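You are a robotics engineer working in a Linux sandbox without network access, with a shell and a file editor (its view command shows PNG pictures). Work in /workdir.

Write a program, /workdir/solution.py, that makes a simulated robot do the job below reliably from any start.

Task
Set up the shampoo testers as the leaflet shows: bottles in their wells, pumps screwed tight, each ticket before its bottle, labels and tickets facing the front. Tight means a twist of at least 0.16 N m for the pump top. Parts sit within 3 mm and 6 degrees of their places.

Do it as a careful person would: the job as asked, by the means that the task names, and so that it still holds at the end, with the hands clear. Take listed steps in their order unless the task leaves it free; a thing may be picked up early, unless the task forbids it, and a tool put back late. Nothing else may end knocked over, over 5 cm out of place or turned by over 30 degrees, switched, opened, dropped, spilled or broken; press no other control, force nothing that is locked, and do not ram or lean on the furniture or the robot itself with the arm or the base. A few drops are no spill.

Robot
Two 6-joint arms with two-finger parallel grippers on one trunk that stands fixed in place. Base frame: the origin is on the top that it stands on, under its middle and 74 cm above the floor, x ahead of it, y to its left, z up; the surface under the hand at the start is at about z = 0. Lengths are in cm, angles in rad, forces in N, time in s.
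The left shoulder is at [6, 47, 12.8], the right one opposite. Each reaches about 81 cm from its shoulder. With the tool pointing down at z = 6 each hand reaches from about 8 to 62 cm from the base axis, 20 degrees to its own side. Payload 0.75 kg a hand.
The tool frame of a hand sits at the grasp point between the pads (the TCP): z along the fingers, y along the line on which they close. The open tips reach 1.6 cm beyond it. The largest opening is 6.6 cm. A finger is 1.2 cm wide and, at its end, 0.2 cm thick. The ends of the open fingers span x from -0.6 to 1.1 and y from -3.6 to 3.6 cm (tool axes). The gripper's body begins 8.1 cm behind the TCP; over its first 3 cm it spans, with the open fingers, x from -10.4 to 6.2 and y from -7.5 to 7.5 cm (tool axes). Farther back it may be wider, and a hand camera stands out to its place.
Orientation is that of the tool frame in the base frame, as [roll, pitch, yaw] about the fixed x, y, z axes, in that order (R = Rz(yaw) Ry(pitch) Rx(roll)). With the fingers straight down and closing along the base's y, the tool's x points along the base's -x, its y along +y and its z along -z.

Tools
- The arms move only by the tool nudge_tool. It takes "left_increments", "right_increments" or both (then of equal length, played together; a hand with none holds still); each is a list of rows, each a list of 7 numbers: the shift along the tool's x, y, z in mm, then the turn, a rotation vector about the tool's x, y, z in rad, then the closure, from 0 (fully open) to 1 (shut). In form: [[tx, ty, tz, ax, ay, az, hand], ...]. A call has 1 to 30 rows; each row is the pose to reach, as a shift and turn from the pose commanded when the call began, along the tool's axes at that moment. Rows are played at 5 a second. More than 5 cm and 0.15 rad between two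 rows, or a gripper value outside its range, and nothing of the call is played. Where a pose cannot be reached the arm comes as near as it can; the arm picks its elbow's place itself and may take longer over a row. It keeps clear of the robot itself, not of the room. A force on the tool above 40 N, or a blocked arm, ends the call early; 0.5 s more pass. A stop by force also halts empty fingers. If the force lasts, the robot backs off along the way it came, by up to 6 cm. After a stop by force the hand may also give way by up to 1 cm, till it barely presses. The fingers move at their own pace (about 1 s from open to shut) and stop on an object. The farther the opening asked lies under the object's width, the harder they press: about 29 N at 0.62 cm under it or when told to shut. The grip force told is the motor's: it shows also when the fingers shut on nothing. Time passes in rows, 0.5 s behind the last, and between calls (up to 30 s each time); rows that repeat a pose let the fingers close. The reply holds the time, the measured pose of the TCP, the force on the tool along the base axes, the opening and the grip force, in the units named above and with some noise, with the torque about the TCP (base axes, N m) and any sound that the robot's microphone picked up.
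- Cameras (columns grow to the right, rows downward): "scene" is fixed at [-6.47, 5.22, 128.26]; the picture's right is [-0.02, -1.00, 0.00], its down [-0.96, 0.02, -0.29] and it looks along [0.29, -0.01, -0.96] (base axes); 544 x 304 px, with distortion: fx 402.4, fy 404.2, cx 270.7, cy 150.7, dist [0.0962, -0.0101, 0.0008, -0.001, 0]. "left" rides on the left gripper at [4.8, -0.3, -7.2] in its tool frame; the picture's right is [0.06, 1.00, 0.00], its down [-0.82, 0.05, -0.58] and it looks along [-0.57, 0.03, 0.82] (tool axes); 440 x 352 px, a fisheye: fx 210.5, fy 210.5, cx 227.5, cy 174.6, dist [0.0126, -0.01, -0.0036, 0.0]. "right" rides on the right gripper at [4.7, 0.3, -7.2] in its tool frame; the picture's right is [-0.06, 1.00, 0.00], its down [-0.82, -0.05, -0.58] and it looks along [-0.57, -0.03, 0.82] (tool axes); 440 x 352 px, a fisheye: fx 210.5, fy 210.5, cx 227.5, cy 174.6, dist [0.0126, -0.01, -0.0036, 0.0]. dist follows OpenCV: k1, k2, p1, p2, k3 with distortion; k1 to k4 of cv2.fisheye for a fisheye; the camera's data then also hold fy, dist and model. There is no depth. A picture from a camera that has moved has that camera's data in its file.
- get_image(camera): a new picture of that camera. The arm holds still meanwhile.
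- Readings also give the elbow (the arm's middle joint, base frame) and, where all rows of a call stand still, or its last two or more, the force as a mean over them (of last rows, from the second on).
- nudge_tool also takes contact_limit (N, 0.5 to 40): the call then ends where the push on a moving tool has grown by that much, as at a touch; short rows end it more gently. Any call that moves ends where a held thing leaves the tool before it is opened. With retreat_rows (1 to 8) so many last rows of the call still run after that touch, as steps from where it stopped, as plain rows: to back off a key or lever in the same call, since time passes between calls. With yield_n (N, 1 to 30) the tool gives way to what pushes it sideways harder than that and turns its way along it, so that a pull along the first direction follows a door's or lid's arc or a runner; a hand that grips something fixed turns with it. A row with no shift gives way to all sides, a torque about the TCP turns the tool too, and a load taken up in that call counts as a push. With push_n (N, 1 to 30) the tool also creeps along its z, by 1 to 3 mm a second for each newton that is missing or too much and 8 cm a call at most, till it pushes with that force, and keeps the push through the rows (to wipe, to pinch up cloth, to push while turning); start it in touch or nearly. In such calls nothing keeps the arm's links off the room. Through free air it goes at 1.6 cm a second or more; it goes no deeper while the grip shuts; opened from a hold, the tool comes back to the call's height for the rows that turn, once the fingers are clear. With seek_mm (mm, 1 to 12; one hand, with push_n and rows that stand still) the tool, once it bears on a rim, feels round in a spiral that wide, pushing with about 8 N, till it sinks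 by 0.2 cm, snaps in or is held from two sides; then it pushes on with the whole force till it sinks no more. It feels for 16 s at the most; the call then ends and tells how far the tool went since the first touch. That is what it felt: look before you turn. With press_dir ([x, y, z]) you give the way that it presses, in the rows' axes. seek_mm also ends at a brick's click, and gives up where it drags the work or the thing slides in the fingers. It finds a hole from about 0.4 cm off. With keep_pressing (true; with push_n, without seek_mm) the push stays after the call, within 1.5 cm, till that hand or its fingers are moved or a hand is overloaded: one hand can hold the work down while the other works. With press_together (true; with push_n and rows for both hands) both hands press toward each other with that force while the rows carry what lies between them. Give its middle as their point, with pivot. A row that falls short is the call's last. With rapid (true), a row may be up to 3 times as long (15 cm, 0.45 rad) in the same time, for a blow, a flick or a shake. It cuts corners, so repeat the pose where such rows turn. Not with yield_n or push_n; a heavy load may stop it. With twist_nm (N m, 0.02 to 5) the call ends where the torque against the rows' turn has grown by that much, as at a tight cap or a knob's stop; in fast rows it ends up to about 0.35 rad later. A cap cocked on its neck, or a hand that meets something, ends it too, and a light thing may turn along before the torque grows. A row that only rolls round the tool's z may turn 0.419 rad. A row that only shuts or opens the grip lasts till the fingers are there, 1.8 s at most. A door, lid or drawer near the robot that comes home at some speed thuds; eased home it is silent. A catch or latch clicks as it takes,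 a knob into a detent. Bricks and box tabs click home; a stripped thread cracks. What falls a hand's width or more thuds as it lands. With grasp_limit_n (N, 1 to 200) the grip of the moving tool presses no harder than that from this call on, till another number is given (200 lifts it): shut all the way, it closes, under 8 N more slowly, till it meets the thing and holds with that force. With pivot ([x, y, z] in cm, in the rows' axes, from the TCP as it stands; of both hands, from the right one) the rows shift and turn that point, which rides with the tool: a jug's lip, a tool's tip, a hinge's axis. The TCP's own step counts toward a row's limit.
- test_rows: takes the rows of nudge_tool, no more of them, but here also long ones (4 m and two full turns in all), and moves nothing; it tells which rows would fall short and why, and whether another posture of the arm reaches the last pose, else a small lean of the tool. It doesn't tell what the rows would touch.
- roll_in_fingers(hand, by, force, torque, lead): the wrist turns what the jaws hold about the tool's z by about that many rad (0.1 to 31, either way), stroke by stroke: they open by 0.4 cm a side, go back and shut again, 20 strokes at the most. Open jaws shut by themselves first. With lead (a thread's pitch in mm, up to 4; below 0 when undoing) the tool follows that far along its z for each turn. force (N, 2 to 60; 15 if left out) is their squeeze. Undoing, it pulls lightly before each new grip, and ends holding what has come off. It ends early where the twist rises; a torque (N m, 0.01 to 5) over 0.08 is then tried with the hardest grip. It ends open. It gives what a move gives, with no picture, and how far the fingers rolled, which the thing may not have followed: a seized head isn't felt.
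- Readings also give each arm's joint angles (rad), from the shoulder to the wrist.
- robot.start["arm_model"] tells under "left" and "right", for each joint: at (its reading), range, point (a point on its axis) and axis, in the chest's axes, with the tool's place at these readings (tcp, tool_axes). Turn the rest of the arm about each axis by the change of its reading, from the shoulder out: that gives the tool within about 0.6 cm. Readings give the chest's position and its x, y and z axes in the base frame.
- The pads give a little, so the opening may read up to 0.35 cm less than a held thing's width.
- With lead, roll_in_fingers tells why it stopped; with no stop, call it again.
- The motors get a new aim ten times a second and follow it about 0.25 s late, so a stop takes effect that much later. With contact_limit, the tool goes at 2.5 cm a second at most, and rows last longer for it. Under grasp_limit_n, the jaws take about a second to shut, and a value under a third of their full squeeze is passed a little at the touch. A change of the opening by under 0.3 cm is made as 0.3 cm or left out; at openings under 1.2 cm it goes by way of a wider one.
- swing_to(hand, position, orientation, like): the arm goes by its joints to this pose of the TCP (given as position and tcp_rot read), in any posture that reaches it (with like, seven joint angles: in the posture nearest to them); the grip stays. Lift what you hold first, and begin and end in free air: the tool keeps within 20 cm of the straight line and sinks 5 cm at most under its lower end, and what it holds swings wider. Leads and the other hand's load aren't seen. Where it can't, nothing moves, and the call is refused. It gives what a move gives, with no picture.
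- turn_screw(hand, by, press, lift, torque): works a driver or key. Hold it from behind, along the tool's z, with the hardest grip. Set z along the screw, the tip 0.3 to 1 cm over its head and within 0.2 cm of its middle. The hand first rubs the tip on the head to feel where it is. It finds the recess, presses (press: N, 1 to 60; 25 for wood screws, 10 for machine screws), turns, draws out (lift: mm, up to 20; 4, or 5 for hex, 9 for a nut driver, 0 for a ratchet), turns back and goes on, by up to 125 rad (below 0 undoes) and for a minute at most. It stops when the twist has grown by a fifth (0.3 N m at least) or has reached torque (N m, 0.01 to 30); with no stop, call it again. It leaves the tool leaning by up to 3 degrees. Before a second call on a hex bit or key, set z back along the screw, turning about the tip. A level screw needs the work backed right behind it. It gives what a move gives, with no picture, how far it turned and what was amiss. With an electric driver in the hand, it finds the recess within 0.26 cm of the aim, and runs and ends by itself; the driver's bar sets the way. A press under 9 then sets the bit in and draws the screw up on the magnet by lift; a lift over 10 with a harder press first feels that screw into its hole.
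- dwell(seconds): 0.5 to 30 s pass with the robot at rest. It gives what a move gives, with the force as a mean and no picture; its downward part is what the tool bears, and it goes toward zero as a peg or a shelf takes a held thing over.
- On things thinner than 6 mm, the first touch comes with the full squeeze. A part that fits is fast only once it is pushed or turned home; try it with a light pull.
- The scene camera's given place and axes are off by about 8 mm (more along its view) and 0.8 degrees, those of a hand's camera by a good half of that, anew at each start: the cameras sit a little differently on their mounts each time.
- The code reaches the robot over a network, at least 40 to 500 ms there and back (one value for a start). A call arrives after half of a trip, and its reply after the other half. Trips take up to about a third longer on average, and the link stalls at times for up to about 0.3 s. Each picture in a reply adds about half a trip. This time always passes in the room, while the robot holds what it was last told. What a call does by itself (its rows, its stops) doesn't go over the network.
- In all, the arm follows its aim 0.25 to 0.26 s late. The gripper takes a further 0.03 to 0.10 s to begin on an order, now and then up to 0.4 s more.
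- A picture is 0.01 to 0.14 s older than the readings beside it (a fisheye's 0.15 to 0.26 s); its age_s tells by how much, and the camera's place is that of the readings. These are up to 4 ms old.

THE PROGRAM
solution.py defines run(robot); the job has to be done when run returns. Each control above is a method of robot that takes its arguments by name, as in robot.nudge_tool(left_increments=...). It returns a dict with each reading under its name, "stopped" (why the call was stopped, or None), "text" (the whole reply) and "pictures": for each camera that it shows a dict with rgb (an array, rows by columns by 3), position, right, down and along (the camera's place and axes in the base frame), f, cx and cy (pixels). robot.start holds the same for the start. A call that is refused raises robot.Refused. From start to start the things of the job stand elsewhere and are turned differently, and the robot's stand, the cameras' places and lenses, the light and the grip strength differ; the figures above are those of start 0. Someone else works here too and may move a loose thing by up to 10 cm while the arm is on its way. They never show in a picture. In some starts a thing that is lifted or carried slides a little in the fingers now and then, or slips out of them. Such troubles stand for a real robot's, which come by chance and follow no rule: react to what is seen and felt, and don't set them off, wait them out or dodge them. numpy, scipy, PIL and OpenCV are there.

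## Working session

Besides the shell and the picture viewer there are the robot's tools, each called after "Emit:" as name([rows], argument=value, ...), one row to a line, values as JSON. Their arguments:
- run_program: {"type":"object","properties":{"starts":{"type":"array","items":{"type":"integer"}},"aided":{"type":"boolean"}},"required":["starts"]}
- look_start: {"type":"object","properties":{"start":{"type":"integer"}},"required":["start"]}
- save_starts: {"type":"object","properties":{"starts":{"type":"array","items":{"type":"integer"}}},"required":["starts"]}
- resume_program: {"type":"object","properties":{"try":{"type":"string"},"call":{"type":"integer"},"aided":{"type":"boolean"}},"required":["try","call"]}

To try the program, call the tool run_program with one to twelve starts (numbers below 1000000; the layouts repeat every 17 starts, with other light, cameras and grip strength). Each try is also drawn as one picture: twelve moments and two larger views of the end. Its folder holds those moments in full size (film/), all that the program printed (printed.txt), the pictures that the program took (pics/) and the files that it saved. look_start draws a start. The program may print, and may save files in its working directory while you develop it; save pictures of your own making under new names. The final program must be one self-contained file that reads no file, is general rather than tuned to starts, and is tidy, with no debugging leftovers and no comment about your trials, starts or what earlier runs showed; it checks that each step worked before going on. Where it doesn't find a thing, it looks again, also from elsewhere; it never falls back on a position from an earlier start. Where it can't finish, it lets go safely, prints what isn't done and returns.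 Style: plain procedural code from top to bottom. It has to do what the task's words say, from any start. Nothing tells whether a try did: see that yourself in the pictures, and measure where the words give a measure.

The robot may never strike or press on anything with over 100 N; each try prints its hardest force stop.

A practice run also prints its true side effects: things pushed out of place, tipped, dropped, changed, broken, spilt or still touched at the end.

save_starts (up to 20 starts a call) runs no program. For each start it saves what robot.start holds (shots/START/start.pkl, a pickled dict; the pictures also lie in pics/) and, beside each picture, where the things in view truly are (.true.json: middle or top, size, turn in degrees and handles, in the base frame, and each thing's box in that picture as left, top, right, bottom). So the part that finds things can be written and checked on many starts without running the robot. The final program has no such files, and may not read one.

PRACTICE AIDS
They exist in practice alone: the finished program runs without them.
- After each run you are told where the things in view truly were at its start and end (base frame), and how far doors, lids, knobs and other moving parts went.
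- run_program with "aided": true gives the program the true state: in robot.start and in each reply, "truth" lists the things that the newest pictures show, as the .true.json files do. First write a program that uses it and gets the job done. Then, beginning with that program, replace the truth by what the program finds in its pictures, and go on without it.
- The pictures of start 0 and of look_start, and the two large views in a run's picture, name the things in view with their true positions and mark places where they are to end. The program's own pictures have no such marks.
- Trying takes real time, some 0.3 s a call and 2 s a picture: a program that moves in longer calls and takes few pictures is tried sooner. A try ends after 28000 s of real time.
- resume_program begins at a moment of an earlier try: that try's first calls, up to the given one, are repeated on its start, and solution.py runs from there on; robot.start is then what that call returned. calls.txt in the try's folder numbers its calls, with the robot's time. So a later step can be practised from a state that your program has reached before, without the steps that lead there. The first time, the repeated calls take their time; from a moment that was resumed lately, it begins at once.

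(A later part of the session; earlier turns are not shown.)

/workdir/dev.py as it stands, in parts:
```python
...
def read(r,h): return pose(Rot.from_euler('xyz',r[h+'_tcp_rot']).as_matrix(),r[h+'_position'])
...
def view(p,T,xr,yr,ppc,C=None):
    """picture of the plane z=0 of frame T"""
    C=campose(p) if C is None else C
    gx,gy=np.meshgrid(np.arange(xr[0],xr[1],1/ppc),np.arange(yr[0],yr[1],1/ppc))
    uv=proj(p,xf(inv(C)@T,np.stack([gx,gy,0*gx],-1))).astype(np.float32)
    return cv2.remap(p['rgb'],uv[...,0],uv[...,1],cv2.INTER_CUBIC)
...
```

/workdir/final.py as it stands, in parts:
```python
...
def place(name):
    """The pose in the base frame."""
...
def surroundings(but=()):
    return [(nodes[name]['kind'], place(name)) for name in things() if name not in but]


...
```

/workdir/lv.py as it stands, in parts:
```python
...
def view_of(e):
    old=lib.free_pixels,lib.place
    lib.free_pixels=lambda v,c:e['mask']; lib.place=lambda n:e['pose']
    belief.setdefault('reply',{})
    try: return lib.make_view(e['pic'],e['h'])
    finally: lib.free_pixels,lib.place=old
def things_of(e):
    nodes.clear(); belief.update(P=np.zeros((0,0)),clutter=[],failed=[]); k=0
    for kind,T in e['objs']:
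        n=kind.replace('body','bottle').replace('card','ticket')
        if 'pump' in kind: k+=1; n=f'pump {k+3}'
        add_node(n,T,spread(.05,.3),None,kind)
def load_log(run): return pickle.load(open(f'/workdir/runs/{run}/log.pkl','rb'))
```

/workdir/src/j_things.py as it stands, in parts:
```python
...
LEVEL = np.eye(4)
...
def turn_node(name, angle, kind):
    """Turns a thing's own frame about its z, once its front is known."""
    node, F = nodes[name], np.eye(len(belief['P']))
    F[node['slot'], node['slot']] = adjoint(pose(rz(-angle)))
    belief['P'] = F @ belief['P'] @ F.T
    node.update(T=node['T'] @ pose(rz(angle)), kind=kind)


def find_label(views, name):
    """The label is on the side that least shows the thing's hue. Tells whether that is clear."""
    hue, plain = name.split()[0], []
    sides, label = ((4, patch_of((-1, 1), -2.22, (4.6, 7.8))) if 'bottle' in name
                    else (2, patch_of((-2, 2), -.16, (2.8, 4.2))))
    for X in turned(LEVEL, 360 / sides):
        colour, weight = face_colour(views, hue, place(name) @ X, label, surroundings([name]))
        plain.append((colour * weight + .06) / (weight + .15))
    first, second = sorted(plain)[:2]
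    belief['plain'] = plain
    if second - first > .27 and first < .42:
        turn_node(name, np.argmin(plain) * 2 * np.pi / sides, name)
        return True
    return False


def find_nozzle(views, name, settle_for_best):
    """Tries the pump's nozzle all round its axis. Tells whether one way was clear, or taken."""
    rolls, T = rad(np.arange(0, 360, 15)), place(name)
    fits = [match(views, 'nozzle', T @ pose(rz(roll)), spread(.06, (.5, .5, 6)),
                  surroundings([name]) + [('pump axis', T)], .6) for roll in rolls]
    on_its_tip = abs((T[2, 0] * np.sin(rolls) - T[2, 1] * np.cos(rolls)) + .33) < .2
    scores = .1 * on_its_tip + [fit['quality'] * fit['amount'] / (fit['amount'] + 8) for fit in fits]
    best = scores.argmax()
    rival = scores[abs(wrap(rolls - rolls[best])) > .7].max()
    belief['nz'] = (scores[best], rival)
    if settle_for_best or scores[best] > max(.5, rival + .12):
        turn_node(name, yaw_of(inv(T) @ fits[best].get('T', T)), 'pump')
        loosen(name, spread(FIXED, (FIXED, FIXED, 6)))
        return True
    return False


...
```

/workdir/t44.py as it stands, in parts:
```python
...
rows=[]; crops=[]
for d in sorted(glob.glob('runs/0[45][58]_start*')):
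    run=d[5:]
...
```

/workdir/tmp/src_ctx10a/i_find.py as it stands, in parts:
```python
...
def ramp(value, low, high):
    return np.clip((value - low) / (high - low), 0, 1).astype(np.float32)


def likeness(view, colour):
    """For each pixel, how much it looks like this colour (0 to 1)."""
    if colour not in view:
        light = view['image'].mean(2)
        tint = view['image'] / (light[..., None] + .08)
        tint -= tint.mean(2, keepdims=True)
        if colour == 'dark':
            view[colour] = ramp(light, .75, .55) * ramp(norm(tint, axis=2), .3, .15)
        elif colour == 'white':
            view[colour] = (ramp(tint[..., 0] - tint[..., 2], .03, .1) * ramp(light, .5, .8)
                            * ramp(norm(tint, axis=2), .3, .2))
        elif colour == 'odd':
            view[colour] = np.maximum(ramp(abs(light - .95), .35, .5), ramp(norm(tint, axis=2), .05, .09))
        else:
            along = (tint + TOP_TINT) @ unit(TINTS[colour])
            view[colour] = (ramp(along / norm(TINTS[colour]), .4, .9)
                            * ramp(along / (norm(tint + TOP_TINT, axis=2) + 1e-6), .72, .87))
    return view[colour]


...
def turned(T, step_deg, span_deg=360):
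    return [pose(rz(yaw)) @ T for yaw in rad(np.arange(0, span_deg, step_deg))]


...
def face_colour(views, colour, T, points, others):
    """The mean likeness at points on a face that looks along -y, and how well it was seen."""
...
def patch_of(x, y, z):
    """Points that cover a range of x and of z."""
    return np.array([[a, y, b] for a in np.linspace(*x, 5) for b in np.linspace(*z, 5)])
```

View /workdir/tmp/a.png

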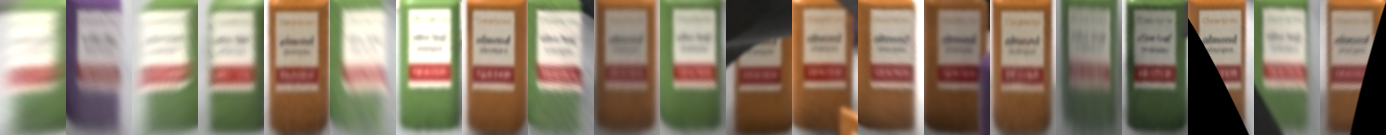

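```bash
cd /workdir && python - <<'E'
s=open('src/i_find.py').read()
s=s.replace("""        elif colour == 'odd':""","""        elif colour == 'red':
            view[colour] = ramp(tint[..., 0] - tint[..., 1], .05, .5)
        elif colour == 'odd':""")
open('src/i_find.py','w').write(s)
s=open('src/j_things.py').read()
a=s.index("def find_label("); b=s.index("def find_nozzle(")
s=s[:a]+'''def label_score(views, name, T):
    """How clearly this front shows a label: a bottle's has a red band, a ticket's lacks the hue."""
    def colour(which, x, y, z):
        return face_colour(views, which, T, patch_of((-x, x), y, z), surroundings([name]))

    if 'ticket' in name:
        hue, weight = colour(name.split()[0], 2, -.16, (2.8, 4.2))
        return (.5 - hue) * weight / (weight + .15)
    (band, below), (field, above) = (colour('red', 1, -2.22, z) for z in ((3.6, 4.4), (5.3, 7.6)))
    return (band - field) * min(below, above) / (min(below, above) + .15)


def find_label(views, name):
    """Tries the label on each side of the part. Tells whether one of them was clear."""
    sides = 4 if 'bottle' in name else 2
    scores = [label_score(views, name, place(name) @ X) for X in turned(LEVEL, 360 / sides)]
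    belief['plain'] = scores
    second, first = sorted(scores)[-2:]
    if first - second > .25 and (first > .25 or 'ticket' in name):
        turn_node(name, np.argmax(scores) * 2 * np.pi / sides, name)
        return True
    return False


'''+s[b:]
open('src/j_things.py','w').write(s)
E
cat > t45.py <<'E'
from lv import *
import glob,re
one={h:([],[]) for h in HUES}
for d in sorted(glob.glob('runs/0[45][58]_start*')):
    run=d[5:]
    try: L=load_log(run)
    except Exception: continue
    K=next((i for i,e in enumerate(L) if all(any(kind==h+' bottle' for kind,_ in e['objs']) for h in HUES)),None)
    if K is None: continue
    K=max(K,14); things_of(L[K]); V=[view_of(L[i]) for i in range(K+1)]; out=[]
    for h in HUES:
        n=h+' bottle'; B=place(n)
        for v in V:
            for s,X in enumerate(turned(LEVEL,90)):
                w=face_colour([v],'red',B@X,patch_of((-1,1),-2.22,(3.6,4.4)),surroundings([n]))[1]
                if w>.03: one[h][s>0].append((label_score([v],n,B@X),w))
        sc=[label_score(V,n,B@X) for X in turned(LEVEL,90)]; out.append(f"{sc[0]:.2f}/{max(sc[1:]):.2f}")
    print(run[4:],*out,end=' | ')
print()
for h in HUES:
    for k in (0,1):
        A=np.array(one[h][k]); print(h,'plain' if k else 'label',len(A),np.percentile(A[:,0],[0,5,25,50,95,99,100]).round(2),'w>.4',np.percentile(A[A[:,1]>.4,0],[0,5,50,95,100]).round(2))
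E
python t45.py
```

```text
start51 0.75/-0.01 0.55/0.00 0.77/0.00 | start52 0.77/0.00 0.00/0.00 0.73/0.00 | start53 0.78/-0.02 0.79/0.00 0.63/-0.01 | start54 0.89/0.00 0.63/0.03 0.69/-0.00 | start56 0.57/-0.00 0.79/0.00 0.77/0.00 | start58 0.74/0.00 0.66/0.00 0.84/-0.02 | start59 0.46/0.00 0.07/0.00 0.66/-0.02 | start60 0.81/-0.00 0.73/0.00 0.83/0.02 | start61 0.88/0.04 0.86/0.00 0.82/-0.01 | start62 0.83/-0.01 0.79/0.00 0.68/-0.00 | start63 0.83/0.00 0.10/0.00 0.71/0.01 | start64 0.74/0.00 0.73/0.00 0.80/0.00 | start65 0.76/-0.02 -0.00/0.01 0.76/-0.03 | start66 0.31/-0.03 0.80/0.00 0.75/0.04 | start67 0.78/-0.01 0.81/0.00 0.77/-0.00 | start68 0.77/0.03 0.76/0.00 0.86/0.00 | start72 0.69/-0.00 0.44/0.00 0.71/-0.00 | start75 0.78/0.01 0.64/0.00 0.76/-0.01 | start104 0.84/-0.02 0.82/0.00 0.84/-0.01 | start110 0.55/0.00 0.03/0.00 0.61/0.09 | start111 0.77/-0.01 0.86/0.00 0.87/0.01 | start112 0.84/-0.04 0.75/0.00 0.80/-0.00 | start113 0.84/0.00 0.82/0.00 0.82/-0.00 | start114 0.73/0.00 0.86/0.00 0.79/-0.00 | start115 0.78/0.00 0.62/0.00 0.78/0.00 | start116 0.81/0.00 0.31/0.00 0.87/-0.02 | 
fig label 94 [0.   0.   0.36 0.57 0.85 0.88 0.88] w>.4 [0.   0.24 0.73 0.87 0.88]
fig plain 201 [-0.14 -0.07 -0.04 -0.03  0.    0.03  0.05] w>.4 [-0.11 -0.06 -0.03  0.    0.03]
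olive label 63 [0.   0.04 0.37 0.63 0.86 0.87 0.88] w>.4 [0.25 0.37 0.7  0.87 0.88]
olive plain 156 [-0.    0.    0.    0.    0.    0.02  0.06] w>.4 [-0.    0.    0.    0.    0.06]
almond label 121 [0.   0.04 0.45 0.62 0.84 0.87 0.87] w>.4 [0.   0.37 0.66 0.85 0.87]
almond plain 178 [-0.27 -0.1  -0.05 -0.03  0.    0.04  0.07] w>.4 [-0.27 -0.09 -0.03  0.    0.07]
```

```bash
cd /workdir && ls && wc -l src/*.py
```

```text
__pycache__
anom.sh
b2.py
b3.py
b3h.py
b4.py
b4b.py
b5.py
b6.py
bench.py
build.py
dbg.py
dev.py
e20.py
e21.py
e22.py
exp.py
exp2.py
final.py
harness.py
lib.py
lv.py
montage.py
multi.py
mv.py
p1.py
p2.py
pics
rl.sh
runs
sheet.py
shots
show.py
showlog.py
solution.py
src
start0
sv.py
t1.py
t10.py
t11.py
t12.py
t13.py
t14.py
t15.py
t16.py
t17.py
t18.py
t19.py
t2.py
t20.py
t21.py
t22.py
t23.py
t24.py
t3.py
t30.py
t31.py
t32.py
t33.py
t34.py
t35.py
t36.py
t37.py
t38.py
t39.py
t4.py
t40.py
t41.py
t42.py
t43.py
t44.py
t45.py
t5.py
t6.py
t7.py
t8.py
t9.py
tmp
topview.py
truth.py
vis0.py
    92 src/a_geo.py
   146 src/b_shapes.py
    82 src/c_arm.py
   158 src/d_belief.py
   276 src/e_match.py
   184 src/f_room.py
   171 src/g_move.py
   191 src/h_plan.py
   148 src/i_find.py
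   204 src/j_things.py
   237 src/k_look.py
   257 src/l_handle.py
   147 src/m_screw.py
    87 src/z_run.py
  2380 total
```

```bash
cd /workdir && cat build.py && python build.py && wc -l final.py && python -m pyflakes final.py 2>&1 | head -20
```

```text
import glob,re
head='''"""Sets up the shampoo testers: bottles into their wells, pumps screwed on, tickets into their slots.

Every thing is found by matching its shape to the pictures, and is looked at again before it is
gripped, while it is put in and afterwards. Lengths are in cm, angles in rad unless named degrees.
"""
'''
text=head+''.join(open(f).read() for f in sorted(glob.glob('/workdir/src/*.py')))
text=re.sub(r"^ *belief(\['(plain|tc|tq|pq|nz|lf|ff)'\] =|\.setdefault\('pq').*\n",'',text,flags=re.M)
open('/workdir/final.py','w').write(text); print(len(text.split('\n')),'lines, widest',max(map(len,text.split('\n'))))
2379 lines, widest 112
2378 final.py
python3.13: No module named pyflakes
```

```bash
cd /workdir && cat src/i_find.py src/j_things.py
```

```text
# ---------------------------------------------------------------- finding things on the top
# The views vote on the colour at each point of a level grid. Where the votes form a thing's
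# cross-section, its shape is matched to the pictures.

CELL = 0.5
TINTS = {'fig': .26 * unit(HUES['fig']), 'olive': .28 * unit(HUES['olive']),
         'almond': .48 * unit(HUES['almond']), 'wood': .25 * unit(HUES['almond'])}
TOP_TINT = np.array([-.06, 0, .06])
GRID = np.stack(np.meshgrid(np.arange(-4, 70, CELL), np.arange(-48, 66, CELL), indexing='ij'), -1)


def area_round(point, radius):
    return norm(GRID - point[:2], axis=2) < radius


def ramp(value, low, high):
    return np.clip((value - low) / (high - low), 0, 1).astype(np.float32)


def likeness(view, colour):
    """For each pixel, how much it looks like this colour (0 to 1)."""
    if colour not in view:
        light = view['image'].mean(2)
        tint = view['image'] / (light[..., None] + .08)
        tint -= tint.mean(2, keepdims=True)
        if colour == 'dark':
            view[colour] = ramp(light, .75, .55) * ramp(norm(tint, axis=2), .3, .15)
        elif colour == 'white':
            view[colour] = (ramp(tint[..., 0] - tint[..., 2], .03, .1) * ramp(light, .5, .8)
                            * ramp(norm(tint, axis=2), .3, .2))
        elif colour == 'red':
            view[colour] = ramp(tint[..., 0] - tint[..., 1], .05, .5)
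        elif colour == 'odd':
            view[colour] = np.maximum(ramp(abs(light - .95), .35, .5), ramp(norm(tint, axis=2), .05, .09))
        else:
            along = (tint + TOP_TINT) @ unit(TINTS[colour])
            view[colour] = (ramp(along / norm(TINTS[colour]), .4, .9)
                            * ramp(along / (norm(tint + TOP_TINT, axis=2) + 1e-6), .72, .87))
    return view[colour]


def unexplained(view, known):
    """Marks the free pixels that show none of the known things."""
    mask = view['mask'].copy()
    for kind, T in known:
        for local, half, _ in SHAPES[kind]['boxes']:
            points = np.stack(np.meshgrid(*[np.linspace(-h, h, 2 + int(h)) for h in half]), -1)
            X = apply(inv(view['pose']) @ T @ local, points.reshape(-1, 3))
            X = X[X[:, 2] > .2 * norm(X, axis=1)]
            if len(X):
                cv2.fillConvexPoly(mask, cv2.convexHull(project(view, X).astype(np.int32)), 0)
    return cv2.erode(mask, np.ones((3, 3), np.uint8))


def votes(views, masks, colour, height):
    """The mean likeness over the grid at this height, with more weight on the nearer views."""
    points, total, weights = np.dstack([GRID, np.full(GRID.shape[:2], height)]), 0, .05
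    for view, mask in zip(views, masks):
        uv = pixels(view, points)
        weight = (sample(mask, uv, cv2.INTER_NEAREST)
                  * view['f'] / 6 / np.maximum(norm(points - view['pose'][:3, 3], axis=-1), 25))
        total, weights = total + weight * sample(likeness(view, colour), uv), weights + weight
    return (total / weights).astype(np.float32)


def peaks(scores, poses, shifts, count):
    """The best distinct poses. The scores are indexed by pose and by the two axes of shifts."""
    found = []
    similar = np.array([[apart(A, B)[1] < .6 for A in poses] for B in poses])
    while len(found) < count and scores.max() > 0:
        k, i, j = np.unravel_index(scores.argmax(), scores.shape)
        found.append(shift(*shifts[i, j]) @ poses[k])
        scores[similar[k]] *= norm(shifts - shifts[i, j], axis=2) > 3.5
    return found


def by_colour(views, kind, colour, poses, heights, count, allowed=True, known=()):
    """The likeliest places of a thing on the grid, tried in each of the poses."""
    reach = CELL * np.ceil(norm(SHAPES[kind]['point'], axis=1).max() / CELL + 4)
    offsets = np.arange(-reach, reach + CELL / 2, CELL)
    patch = np.stack(np.meshgrid(offsets, offsets, indexing='ij'), -1).reshape(-1, 2)
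    masks = [unexplained(view, known) for view in views]
    layers, scores = [votes(views, masks, colour, z) for z in heights], []
    for T in poses:
        room = room_of([(T @ local, half, r) for local, half, r in SHAPES[kind]['boxes']])
        gap = np.array([gaps(np.c_[patch, np.tile([z, 0], (len(patch), 1))], room) for z in heights])
        inside, round_it = ramp(gap, .3, -.1), (gap > .6) & (gap < 1.9)
        kernels = inside / inside.sum() - round_it / round_it.sum()
        scores.append(sum(cv2.filter2D(layer, -1, kernel.reshape(len(offsets), -1),
                                       borderType=cv2.BORDER_CONSTANT)
                          for layer, kernel in zip(layers, kernels)))
    return peaks(np.array(scores) * allowed - .12, poses, GRID, count)


def blobs(views, colour, size, count, allowed, known):
    """The likeliest middles, at any height, of a patch of this colour and size."""
    masks, heights = [unexplained(view, known) for view in views], np.arange(.3, 15, .7)
    room, scores = room_of(boxes_of(things())), []
    for z in heights:
        points = np.c_[GRID.reshape(-1, 2), np.tile([z, 0], (GRID[..., 0].size, 1))]
        free = (gaps(points, room) > .2).reshape(GRID.shape[:2])
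        scores.append(cv2.GaussianBlur(votes(views, masks, colour, z), (0, 0), size / 3 / CELL)
                      * free * allowed)
    scores, found = np.array(scores), []
    while len(found) < count and scores.max() > .25:
        k, i, j = np.unravel_index(scores.argmax(), scores.shape)
        found.append(np.r_[GRID[i, j], heights[k]])
        scores[abs(heights - heights[k]) < size] *= ~area_round(found[-1], size)
    return found


def by_edges(views, kind, poses, reach, count, step=CELL):
    """The likeliest places of a thing within reach (along x and y) of any of the poses."""
    shifts = np.stack(np.meshgrid(*[np.arange(-r, r + .1, step) for r in reach], indexing='ij'), -1)
    moves = np.c_[shifts.reshape(-1, 2), np.zeros(shifts[..., 0].size)]
    scores = [edge_scores(views, kind, T, (), np.c_[moves @ T[:3, :3], 0 * moves]) for T in poses]
    return peaks(np.reshape(scores, (len(poses), *shifts.shape[:2])), poses, shifts, count)


def turned(T, step_deg, span_deg=360):
    return [pose(rz(yaw)) @ T for yaw in rad(np.arange(0, span_deg, step_deg))]


def shown(view, kind, T, others=()):
    """How much of a thing's edges a view should show."""
    i = visible_edges(view, kind, T, others)
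    return edge_geometry(view, kind, T, i)[2].sum() if len(i) else 0


def face_colour(views, colour, T, points, others):
    """The mean likeness at points on a face that looks along -y, and how well it was seen."""
    points, total, weights = apply(T, points), 0, 0
    for view in views:
        eye, uv = view['pose'][:3, 3], pixels(view, points)
        weight = (ramp(unit(points - eye) @ T[:3, 1], .2, .55) * view['f'] / 6
                  / norm(points - eye, axis=1) * sample(view['mask'], uv, cv2.INTER_NEAREST))
        for other in others:
            weight *= ~blocked(eye, points, *other)
        total += (weight * sample(likeness(view, colour), uv)).mean()
        weights += weight.mean()
    return total / (weights + 1e-6), weights


def patch_of(x, y, z):
    """Points that cover a range of x and of z."""
    return np.array([[a, y, b] for a in np.linspace(*x, 5) for b in np.linspace(*z, 5)])


# ---------------------------------------------------------------- the things of the job

LEVEL = np.eye(4)
LYING_PUMP = pose(ry(np.pi / 2), (0, 0, COLLAR_RADIUS))
LYING_BOTTLE = pose(ry(np.pi / 2), (0, 0, 2.21))
LYING_TICKET = pose(rx(np.pi / 2), (0, 0, .15))
LEAFLET_BOTTLES = [(-3.1, 21.7), (.3, 21), (3.7, 20.2)]
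PUMPS = ['pump 1', 'pump 2', 'pump 3']
WORK_AREA = (GRID[..., 0] > 2) & (GRID[..., 0] < 64) & (GRID[..., 1] < 54)


def is_known(name):
    return name in nodes and nodes[name]['kind'] is not None


def learn_from(views, name):
    """Tracks a thing through earlier views, the fullest first, to refine it and the cameras."""
    now, kind, good = belief['reply'], nodes[name]['kind'], 0
    for view in sorted(views, key=lambda v: -shown(v, kind, place(name))):
        take_readings(view['reply'])
        good += track(view, name, .6)['good']
    for view in views:
        take_readings(view['reply'])
        view['pose'] = place(view['camera'] + ' camera')
    take_readings(now)
    return good


def best_fit(views, kind, guesses, covariance_of):
    fits = [match(views, kind, T, covariance_of(T), surroundings()) for T in guesses]
    return max((fit for fit in fits if fit['amount'] > 15), key=lambda fit: fit['quality'],
               default=dict(quality=0))


def find_stand(views):
    """The stand comes first: it tells how the cameras really sit."""
    for T in by_colour(views, 'stand', 'dark', turned(LEVEL, 5, 180), [STAND_TOP - .1], 1,
                       GRID[..., 0] > 14):
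        fullest, scores = sorted(views, key=lambda view: -shown(view, 'stand', T))[:4], []
        for X in turned(LEVEL, 180):
            add_node('stand', T @ X, loose_on_top(T, 2, 4), None, 'stand')
            scores.append(np.mean([
                match([view], 'stand', T @ X, uncertainty('stand', view['camera'] + ' camera'))['quality']
                for view in fullest]))
        add_node('stand', T @ pose(rz(np.pi * np.argmax(scores))), loose_on_top(T, 2, 4), None, 'stand')
        if max(scores) < .65 or learn_from(views, 'stand') < 2:
            forget('stand')


def find_fixture(views, name, area=WORK_AREA):
    if name == 'leaflet':
        guesses = by_edges(views, name, [flat_pose(60, 8, rad(yaw)) for yaw in range(-110, -69, 4)],
                           (14, 30), 4, 1)
    else:
        colour, heights = {'rest': ('wood', [1, 2]), 'holder': ('white', [.3, 9.6])}[name]
        guesses = by_colour(views, name, colour, turned(LEVEL, 5, 180), heights, 3, area)
    fit = best_fit(views, name, guesses, lambda T: loose_on_top(T, 1, 4))
    if fit['quality'] > .37:
        add_node(name, fit['T'], loose_on_top(fit['T'], .3, 1), None, name)


def read_leaflet(views):
    """The hues from left to right, as seen from the stand's front; None if they are unclear."""
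    face = place('leaflet') @ LEAFLET_FACE @ inv(front_face(0))
    seen = [{hue: face_colour(views, hue, face, patch_of((x - .5, x + .8), 0, (z - 1, z + 1.4)), ())[0]
             for hue in HUES} for x, z in LEAFLET_BOTTLES]
    scores = {order: sum(colours[hue] for colours, hue in zip(seen, order))
              for order in permutations(HUES)}
    first, second = sorted(scores, key=scores.get, reverse=True)[:2]
    belief['lf'] = scores[first], scores[second]
    if scores[first] > .5 and scores[first] > scores[second] + .15:
        return first


def find_bottle(views, hue, area=WORK_AREA):
    body = hue + ' body'
    guesses = (by_colour(views, body, hue, turned(LEVEL, 15, 90), [2, 5, 8], 2, area)
               + by_colour(views, body, hue, turned(LYING_BOTTLE, 10), [1, 3], 2, area))
    fit = best_fit(views, body, guesses, lambda T: loose_on_top(T, .8, 12))
    if fit['quality'] > .5:
        add_node(hue + ' bottle', fit['T'], loose_on_top(fit['T'], .25, 3), None, body)


def find_ticket(views, hue):
    """A ticket in the rest is too thin to match from afar, but its hue tells the slot."""
    face = patch_of((-2.7, 2.7), -.16, (2.1, 4.9))
    colours = [max(face_colour(views, hue, T @ X, face, surroundings())[0] for X in turned(LEVEL, 180))
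               for T in rest_slots()]
    belief['tc'] = colours
    if max(colours) > .15:
        add_node(hue + ' ticket', inv(place('rest')) @ rest_slots()[np.argmax(colours)],
                 spread((.25, .12, .05), (3, .5, 1.5)), 'rest', hue + ' card')


def find_pumps(views, names, area=WORK_AREA):
    """Pumps are white: on the top they show by their colour, on the holder by their edges."""
    guesses = by_colour(views, 'pump axis', 'white', turned(LYING_PUMP, 10), [1.5], 9 * len(names),
                        area, surroundings())
    if is_known('holder'):
        H = place('holder')
        guesses += by_edges(views, 'pump axis', [shift(*H[:2, 3], .4) @ T for T in turned(LYING_PUMP, 15)],
                            abs(H[:2, :2]) @ [5, 12], 8)
    fits = [match(views, 'pump axis', T, spread(.5, (7, 7, FIXED)), surroundings()) for T in guesses]
    names = list(names)
    for fit in sorted(fits, key=lambda fit: -fit['quality'] * min(fit['amount'] / 100, 1)):
        collar = apply(fit['T'], [0, 0, .9])
        free = gaps(np.array([[*collar, 0]]), room_of(boxes_of(things()))).min() > 1
        if names and free and fit['quality'] > .45 and 1 < collar[2] < 4:
            add_node(names.pop(0), fit['T'], spread(.3, (3, 3, FIXED)), None, 'pump axis')
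            belief.setdefault('pq', []).append(fit['quality'])


def find_fallen(views, name, area):
    """Searches for a part in any pose and at any height, wherever its colour shows."""
    hue, part = name.split()[0], family(name)
    kind, colour, size, bulk = {'bottle': (hue + ' body', hue, 4.5, 4.5),
                                'ticket': (hue + ' card', hue, 4, 2.6),
                                'pump': ('pump axis', 'white', 3, 1.4)}[part]
    similar = {'pump': ('pump', 'holder'), 'almond': ('almond', 'rest')}.get(hue, (hue,))
    known = [thing for thing in surroundings() if thing[0].split()[0] in (*similar, 'leaflet')]
    room = room_of(boxes_of(things()) + [(shift(z=-50), np.array([99., 99, 50]), 0)])
    tilts = range(0, {'ticket': 91, 'bottle': 121, 'pump': 181}[part], 30)
    tilted = [pose(rx(rad(tilt)) @ ry(roll)) @ shift(z=-bulk)
              for tilt, roll in product(tilts, (0, np.pi / 2) if part == 'ticket' else [0])]
    A, last = adjoint(shift(z=bulk)), nodes.get(name, {}).get('last')
    wide, lenient = A @ spread(.7, 11) @ A.T, .6 * (part == 'pump')
    fits = [] if last is None else [match(views, kind, last, wide, surroundings(), lenient, 6)]
    for middle in blobs(views, colour, size, 3, area, known):
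        guesses = [shift(*middle) @ T for X in tilted for T in turned(X, 30)]
        guesses = [T for T in guesses if gaps(filling(name, T), room).min() > -2.5]
        near = sorted(views, key=lambda view: -sum(shown(view, kind, T) for T in guesses[::9]))[:4]
        fits += [match(near, kind, T, wide, surroundings()) for T in guesses]
    fits = [match(views, kind, fit['T'], spread(.2, 3), surroundings(), lenient)
            for fit in sorted(fits, key=lambda fit: -fit['merit'])[:6] if fit['merit'] > 0]
    fit = max(fits, key=lambda fit: fit['merit'], default=dict(quality=0))
    belief['ff'] = fit['quality']
    if fit['quality'] > (.55 if lenient else .45):
        add_node(name, fit['T'], spread(.25, 3), None, kind)


def turn_node(name, angle, kind):
    """Turns a thing's own frame about its z, once its front is known."""
    node, F = nodes[name], np.eye(len(belief['P']))
    F[node['slot'], node['slot']] = adjoint(pose(rz(-angle)))
    belief['P'] = F @ belief['P'] @ F.T
    node.update(T=node['T'] @ pose(rz(angle)), kind=kind)


def label_score(views, name, T):
    """How clearly this front shows a label: a bottle's has a red band, a ticket's lacks the hue."""
    def colour(which, x, y, z):
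        return face_colour(views, which, T, patch_of((-x, x), y, z), surroundings([name]))

    if 'ticket' in name:
        hue, weight = colour(name.split()[0], 2, -.16, (2.8, 4.2))
        return (.5 - hue) * weight / (weight + .15)
    (band, below), (field, above) = (colour('red', 1, -2.22, z) for z in ((3.6, 4.4), (5.3, 7.6)))
    return (band - field) * min(below, above) / (min(below, above) + .15)


def find_label(views, name):
    """Tries the label on each side of the part. Tells whether one of them was clear."""
    sides = 4 if 'bottle' in name else 2
    scores = [label_score(views, name, place(name) @ X) for X in turned(LEVEL, 360 / sides)]
    belief['plain'] = scores
    second, first = sorted(scores)[-2:]
    if first - second > .25 and (first > .25 or 'ticket' in name):
        turn_node(name, np.argmax(scores) * 2 * np.pi / sides, name)
        return True
    return False


def find_nozzle(views, name, settle_for_best):
    """Tries the pump's nozzle all round its axis. Tells whether one way was clear, or taken."""
    rolls, T = rad(np.arange(0, 360, 15)), place(name)
    fits = [match(views, 'nozzle', T @ pose(rz(roll)), spread(.06, (.5, .5, 6)),
                  surroundings([name]) + [('pump axis', T)], .6) for roll in rolls]
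    on_its_tip = abs((T[2, 0] * np.sin(rolls) - T[2, 1] * np.cos(rolls)) + .33) < .2
    scores = .1 * on_its_tip + [fit['quality'] * fit['amount'] / (fit['amount'] + 8) for fit in fits]
    best = scores.argmax()
    rival = scores[abs(wrap(rolls - rolls[best])) > .7].max()
    belief['nz'] = (scores[best], rival)
    if settle_for_best or scores[best] > max(.5, rival + .12):
        turn_node(name, yaw_of(inv(T) @ fits[best].get('T', T)), 'pump')
        loosen(name, spread(FIXED, (FIXED, FIXED, 6)))
        return True
    return False


def map_clutter(views):
    """Whatever else stands on the top counts as a box as high as a bottle."""
    known = surroundings()
    odd = votes(views, [unexplained(view, known) for view in views], 'odd', 1) > .6
    cells = np.c_[GRID.reshape(-1, 2), np.tile([1.5, 0], (odd.size, 1))]
    odd &= (gaps(cells, room_of(boxes_of(things()) + ROBOT_BOXES)) > 3).reshape(odd.shape)
    odd &= (GRID[..., 0] > 4) & ~area_round(SHOULDER['left'], 19) & ~area_round(SHOULDER['right'], 19)
    odd = cv2.morphologyEx(np.uint8(odd), cv2.MORPH_OPEN, np.ones((5, 5), np.uint8))
    belief['clutter'] = []
    for outline in cv2.findContours(odd, cv2.RETR_EXTERNAL, cv2.CHAIN_APPROX_NONE)[0]:
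        corners = GRID[outline[:, 0, 1], outline[:, 0, 0]]
        low, high = corners.min(0), corners.max(0)
        belief['clutter'].append((shift(*(low + high) / 2), np.r_[(high - low) / 2 + .5, 11.5], 0))
```

```bash
cd /workdir && cat src/k_look.py src/z_run.py
```

```text
# ---------------------------------------------------------------- looking about

SURVEY = {'left': [(18, 38), (16, 12), (34, 6), (50, 16), (46, 36), (33, 24)],
          'right': [(14, -26), (16, -4), (36, 4), (50, -4), (50, -27), (32, -20)]}
SURVEY_ROLLS = [-2.2, -.6, 1.2, 2.4, .4, -1.4]
FIXTURES = ['stand', 'rest', 'holder', 'leaflet']
COLOURED = [hue + part for part in (' bottle', ' ticket') for hue in HUES]


def unseen_room(height):
    """Boxes that keep the arms above whatever has not been found yet."""
    return [(shift(60), np.array([42., 120, height]), 0), (shift(30), np.array([60., 34, height]), 0),
            (shift(80), np.array([28., 120, 28]), 0)]


def snapshot(robot, camera):
    note(robot.dwell(seconds=.5))
    return make_view(robot.get_image(camera=camera)['pictures'][camera], camera)


def slack_of(name):
    """How far a thing may have moved unnoticed."""
    parent = nodes[name]['parent']
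    if parent in MIRROR:
        A, across = adjoint(inv(nodes[name]['T'])), .1 if 'ticket' in name else 1
        return A @ spread((.6, .12 * across, .8), (2.5 * across, 9, 2.5 * across)) @ A.T
    if parent:
        return spread((.4, .1, .3), (3, 12, 2)) if 'ticket' in name else spread(.2, 5)
    return loose_on_top(name, 1.2, 12) + (spread(.2, (4, 4, 25)) if 'pump' in name else 0)


def look(robot, side, names, least=.5):
    """Takes a picture, learns from the stand and these things, and tells which of them showed."""
    view = snapshot(robot, side)
    if 'stand' not in names and shown(view, 'stand', place('stand')) > 60:
        track(view, 'stand', .65)
    view['found'] = [name for name in names if track(view, name, least, slack_of(name))['good']]
    return view


def viewpoints(side, target, distance, flattest, other_parked=True):
    """Free poses of the hand from which its camera has the target in view."""
    random, found = belief['random'], []
    room, mount = obstacles(side, (), other_parked), nodes[side + ' camera']['T'][:3, 3]
    for _ in range(500):
        slant = rad(flattest) * np.sqrt(random.uniform())
        R = (rz(random.uniform(-np.pi, np.pi)) @ ry(np.pi - slant)
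             @ rz(random.uniform(-np.pi, np.pi)) @ ry(rad(14)))
        T = pose(R, target - R @ (mount + distance * np.array([-.24, 0, .97])))
        q = inverse(side, T)
        if (joint_room(q) > .1 and q[0] < 1.75 and abs(q[3]) < 1.4
                and clearance(side, q, FULL_OPENING, room) > 2.5):
            found.append(T)
    return found


def eye_at(side, T):
    return (T @ nodes[side + ' camera']['T'])[:3, 3]


def drawback(eye, points, names):
    """How poorly these points of the parts show: hidden by other things, or a ticket edge-on."""
    hidden = np.any([blocked(eye, points, *other) for other in surroundings(names)], 0).mean()
    return hidden + sum(2 * max(.7 - facing(eye, place(name)), 0) for name in names if 'ticket' in name)


def watch_ticket(robot, side, name):
    """Brings the free hand to where it sees the face of the held ticket. Tells whether it did."""
    corners = apply(place(name), [[x, 0, z] for x in (-3, 3) for z in (-2, 2)])
    options = [(drawback(eye_at(side, T), corners, [name]) + distance / 40, T) for distance in (19, 23, 28)
               for T in viewpoints(side, corners.mean(0), distance, 65, False)]
    return any(go_to(robot, side, T, speed=4)
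               for cost, T in sorted(options, key=lambda option: option[0])[:6] if cost < 1.6)


def survey(robot):
    """Views of the whole top, from high above and with the wrists turned in many ways."""
    views = []
    for side in MIRROR:
        for (x, y), roll in zip(SURVEY[side], SURVEY_ROLLS):
            poses = sorted(viewpoints(side, np.array([x, y, 0]), 34, 40), key=lambda T: (
                abs(inverse(side, T)[[3, 5]] - [0, roll]) @ [.5, 1]))
            if any(travel(robot, side, T, speed=4) for T in poses[:4]):
                views.append(snapshot(robot, side))
        park(robot, side)
    return views + [snapshot(robot, 'scene')]


def look_from_elsewhere(robot, target, earlier, names=(), distance=21):
    """A view of the target from a side that the earlier views have not covered, or None."""
    covered = [unit(view['pose'][:3, 3] - target) for view in earlier
               if norm(view['pose'][:3, 3] - target) < 1.7 * distance
               and sample(view['mask'], pixels(view, target[None]), cv2.INTER_NEAREST)[0]]
    options = []
    for side in MIRROR:
        far_off = apart(place(side), PARKED[side])[0] < 4
        for T in viewpoints(side, target, distance, 55):
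            eye = eye_at(side, T)
            novelty = min([norm(unit(eye - target) - way) for way in covered] + [.8])
            effort = .02 * norm(inverse(side, T) - true_joints(side)) + .15 * far_off
            options.append((effort - novelty + drawback(eye, target[None], names), side, T))
    for _, side, T in sorted(options, key=lambda option: option[0])[:8]:
        if travel(robot, side, T, speed=4):
            return look(robot, side, names)


def views_round(robot, target, count, distance):
    views = []
    for _ in range(count):
        views += filter(None, [look_from_elsewhere(robot, target, views, distance=distance)])
    return views


def views_under_holder(robot):
    return [view for y in (-5, 5) if is_known('holder')
            for view in views_round(robot, apply(place('holder'), [0, y, 2]), 2, 28)]


def look_closely(robot, name, views):
    """Adds a new view of a part to the views. Tells whether the part showed in it."""
    middle = apply(place(name), [0, 0, {'bottle': 6, 'ticket': 3.5, 'pump': 1}[family(name)]])
    view = look_from_elsewhere(robot, middle, views, [name])
    views += filter(None, [view])
    return bool(view and view['found'])


def study(robot, name, views):
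    """Looks at a part from new sides until its front is known. Tells whether it is really there."""
    seen = missed = 0
    while seen < 7 and missed < 3:
        found = look_closely(robot, name, views)
        seen, missed = seen + found, missed + (not found)
        if (seen >= 2 and find_nozzle(views, name, seen >= 4) if 'pump' in name
                else seen and find_label(views, name)):
            return True
    return False


def find(views, name, area=WORK_AREA):
    """Searches for a thing in the poses that it usually has. Tells whether it is known now."""
    if name == 'stand':
        find_stand(views)
    elif name in FIXTURES:
        find_fixture(views, name, area)
    elif 'bottle' in name:
        find_bottle(views, name.split()[0], area)
    elif 'ticket' in name and is_known('rest'):
        find_ticket(views, name.split()[0])
    elif 'pump' in name:
        find_pumps(views, [name] + [pump for pump in PUMPS if pump not in nodes and pump != name], area)
    return is_known(name)


def confirm(robot, name, views, finders, area=WORK_AREA):
    """Tries the finders in turn, until the part is seen from close by where one of them has it."""
    for finder in finders:
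        if not is_known(name):
            finder(views, name, area)
        if is_known(name) and study(robot, name, views):
            return True
        forget(name)
    return False


def explore(robot):
    """Finds all the things and reads the leaflet. Returns the hues from left to right, or None."""
    views, order = [], None
    for _ in range(3):
        fresh = survey(robot)
        views += fresh
        if is_known('stand'):
            learn_from(fresh, 'stand')
        if is_known('stand') or find(views, 'stand'):
            missing = [name for name in FIXTURES + COLOURED if not (is_known(name) or find(views, name))]
            order = is_known('leaflet') and read_leaflet(views)
            if order and not missing:
                break
    if not order:
        return None
    views += views_under_holder(robot)
    find(views, PUMPS[0])
    map_clutter(views)
    for name in COLOURED + PUMPS:
        confirm(robot, name, views, [find, find])
    return order


def lose(name):
    """Gives up the belief in a part's pose; it is only kept as the place to search round."""
    nodes[name].update(last=place(name), kind=None)


def recheck_fixtures(views):
    """Searches anew for any of the larger things that the views do not show in its place."""
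    for name in filter(is_known, FIXTURES[:3]):
        T = place(name)
        fit = match(views, name, T, spread(.15, .5), surroundings([name]))
        if fit['amount'] > 150 and fit['quality'] < (.2 if name == 'holder' else .4):
            forget(name)
            if not find(views, name):
                add_node(name, T, loose_on_top(T, .5, 2), None, name)
            elif name != 'stand' and apart(T, place(name))[1] > np.pi / 2:
                turn_node(name, np.pi, name)


def note_support(name):
    """Notes what a newly found part stands in, if anything."""
    T = place(name)
    supports = [hue + ' bottle' for hue in HUES] if 'pump' in name else ['stand', 'rest']
    for support in filter(is_known, supports):
        if T[2, 2] > .95 and gaps(np.array([[*T[:3, 3], 0]]), room_of(boxes_of([support])))[0] < .5:
            attach(name, support, spread(.05, .5))


def locate(robot, name):
    """Makes sure that a part's pose is known, searching for it anew if it was lost."""
    if is_known(name):
        return True
    clutter, last = belief['clutter'], nodes.get(name, {}).get('last')
    for attempt in range(3):
        belief['clutter'] = clutter + unseen_room(14.5)[:2]
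        if last is None or attempt:
            views, area = survey(robot), WORK_AREA
            learn_from(views, 'stand')
            views += views_under_holder(robot) if 'pump' in name else []
        else:
            middle = np.r_[last[:2, 3], 3]
            views, area = views_round(robot, middle, 5, 31), WORK_AREA & area_round(middle, 20)
        belief['clutter'] = clutter
        recheck_fixtures(views)
        if views and confirm(robot, name, views, [find_fallen, find], area):
            note_support(name)
            belief['clutter'] = [box for box in clutter if norm((box[0] - place(name))[:2, 3]) > 4]
            return True
    return False


# ---------------------------------------------------------------- the job

def free_pumps(robot, columns):
    """While the wells are empty, pumps that lie awkwardly are laid in the open."""
    for pump, x in zip(PUMPS, columns.values()):
        for _ in range(3):
            goals = turned(shift(x, WELL_Y, WELL_FLOOR + SEATED), 15)
            plan = locate(robot, pump) and plan_move(pump, 'stand', goals)
            if not plan or plan['final']:
                break
            move(robot, pump, plan)


def fit_pump(robot, bottle):
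    """Puts a pump on the bottle, unless it has one. Returns that pump, or None."""
    def rank(pump):
        parent = nodes.get(pump, {}).get('parent')
        return (parent != bottle) + (parent not in (None, bottle))

    for pump in sorted(PUMPS, key=rank):
        if put_in_place(robot, pump, bottle, turned(shift(z=SEATED), 15)):
            return pump
    return None


def do_steps(robot, columns):
    """Works through the leaflet's steps. Returns the first that could not be done, or None."""
    for hue, x in columns.items():
        if not put_in_place(robot, hue + ' bottle', 'stand', [shift(x, WELL_Y, WELL_FLOOR)]):
            return f'putting the {hue} bottle into its well'
    for hue in columns:
        pump = fit_pump(robot, hue + ' bottle')
        if not pump:
            return f'putting a pump on the {hue} bottle'
        if not tighten(robot, pump):
            return f'screwing the pump of the {hue} bottle tight'
    for hue, x in columns.items():
        if not put_in_place(robot, hue + ' ticket', 'stand', [shift(x, SLOT_Y, SLOT_FLOOR)]):
            return f'putting the {hue} ticket into its slot'
    return None


def inspect(robot):
    """Looks at the bottles and tickets once more; one that does not show counts as lost."""
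    for name in filter(is_known, COLOURED):
        views = []
        loosen(name, spread(.05, 1))
        if not any(look_closely(robot, name, views) for _ in range(3)):
            lose(name)


def set_up_testers(robot):
    """Does the job, checks it and mends what is amiss. Returns what is left undone, or None."""
    for side in MIRROR:
        get_in_step(robot, side)
        park(robot, side)
    order = explore(robot)
    if not order:
        return 'finding the stand and reading the leaflet'
    columns = {hue: (k - 1) * WELL_PITCH for k, hue in enumerate(order)}
    free_pumps(robot, columns)
    undone = do_steps(robot, columns)
    for _ in range(2):
        inspect(robot)
        undone = do_steps(robot, columns)
        if not undone:
            break
    return undone


def run(robot):
    begin_belief(robot.start)
    begin_hands(robot.start)
    belief['clutter'] = unseen_room(12)
    try:
        undone = set_up_testers(robot)
    except robot.Refused as refusal:
        undone = f'the step in which the robot refused a call ({refusal})'
        for side in MIRROR:
            get_in_step(robot, side)
            if hands[side]['closure']:
                let_go(robot, side, FULL_OPENING)
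    for side in MIRROR:
        park(robot, side)
    print(f'Not done: {undone}, and all later steps.' if undone else 'The testers are set up.')
```

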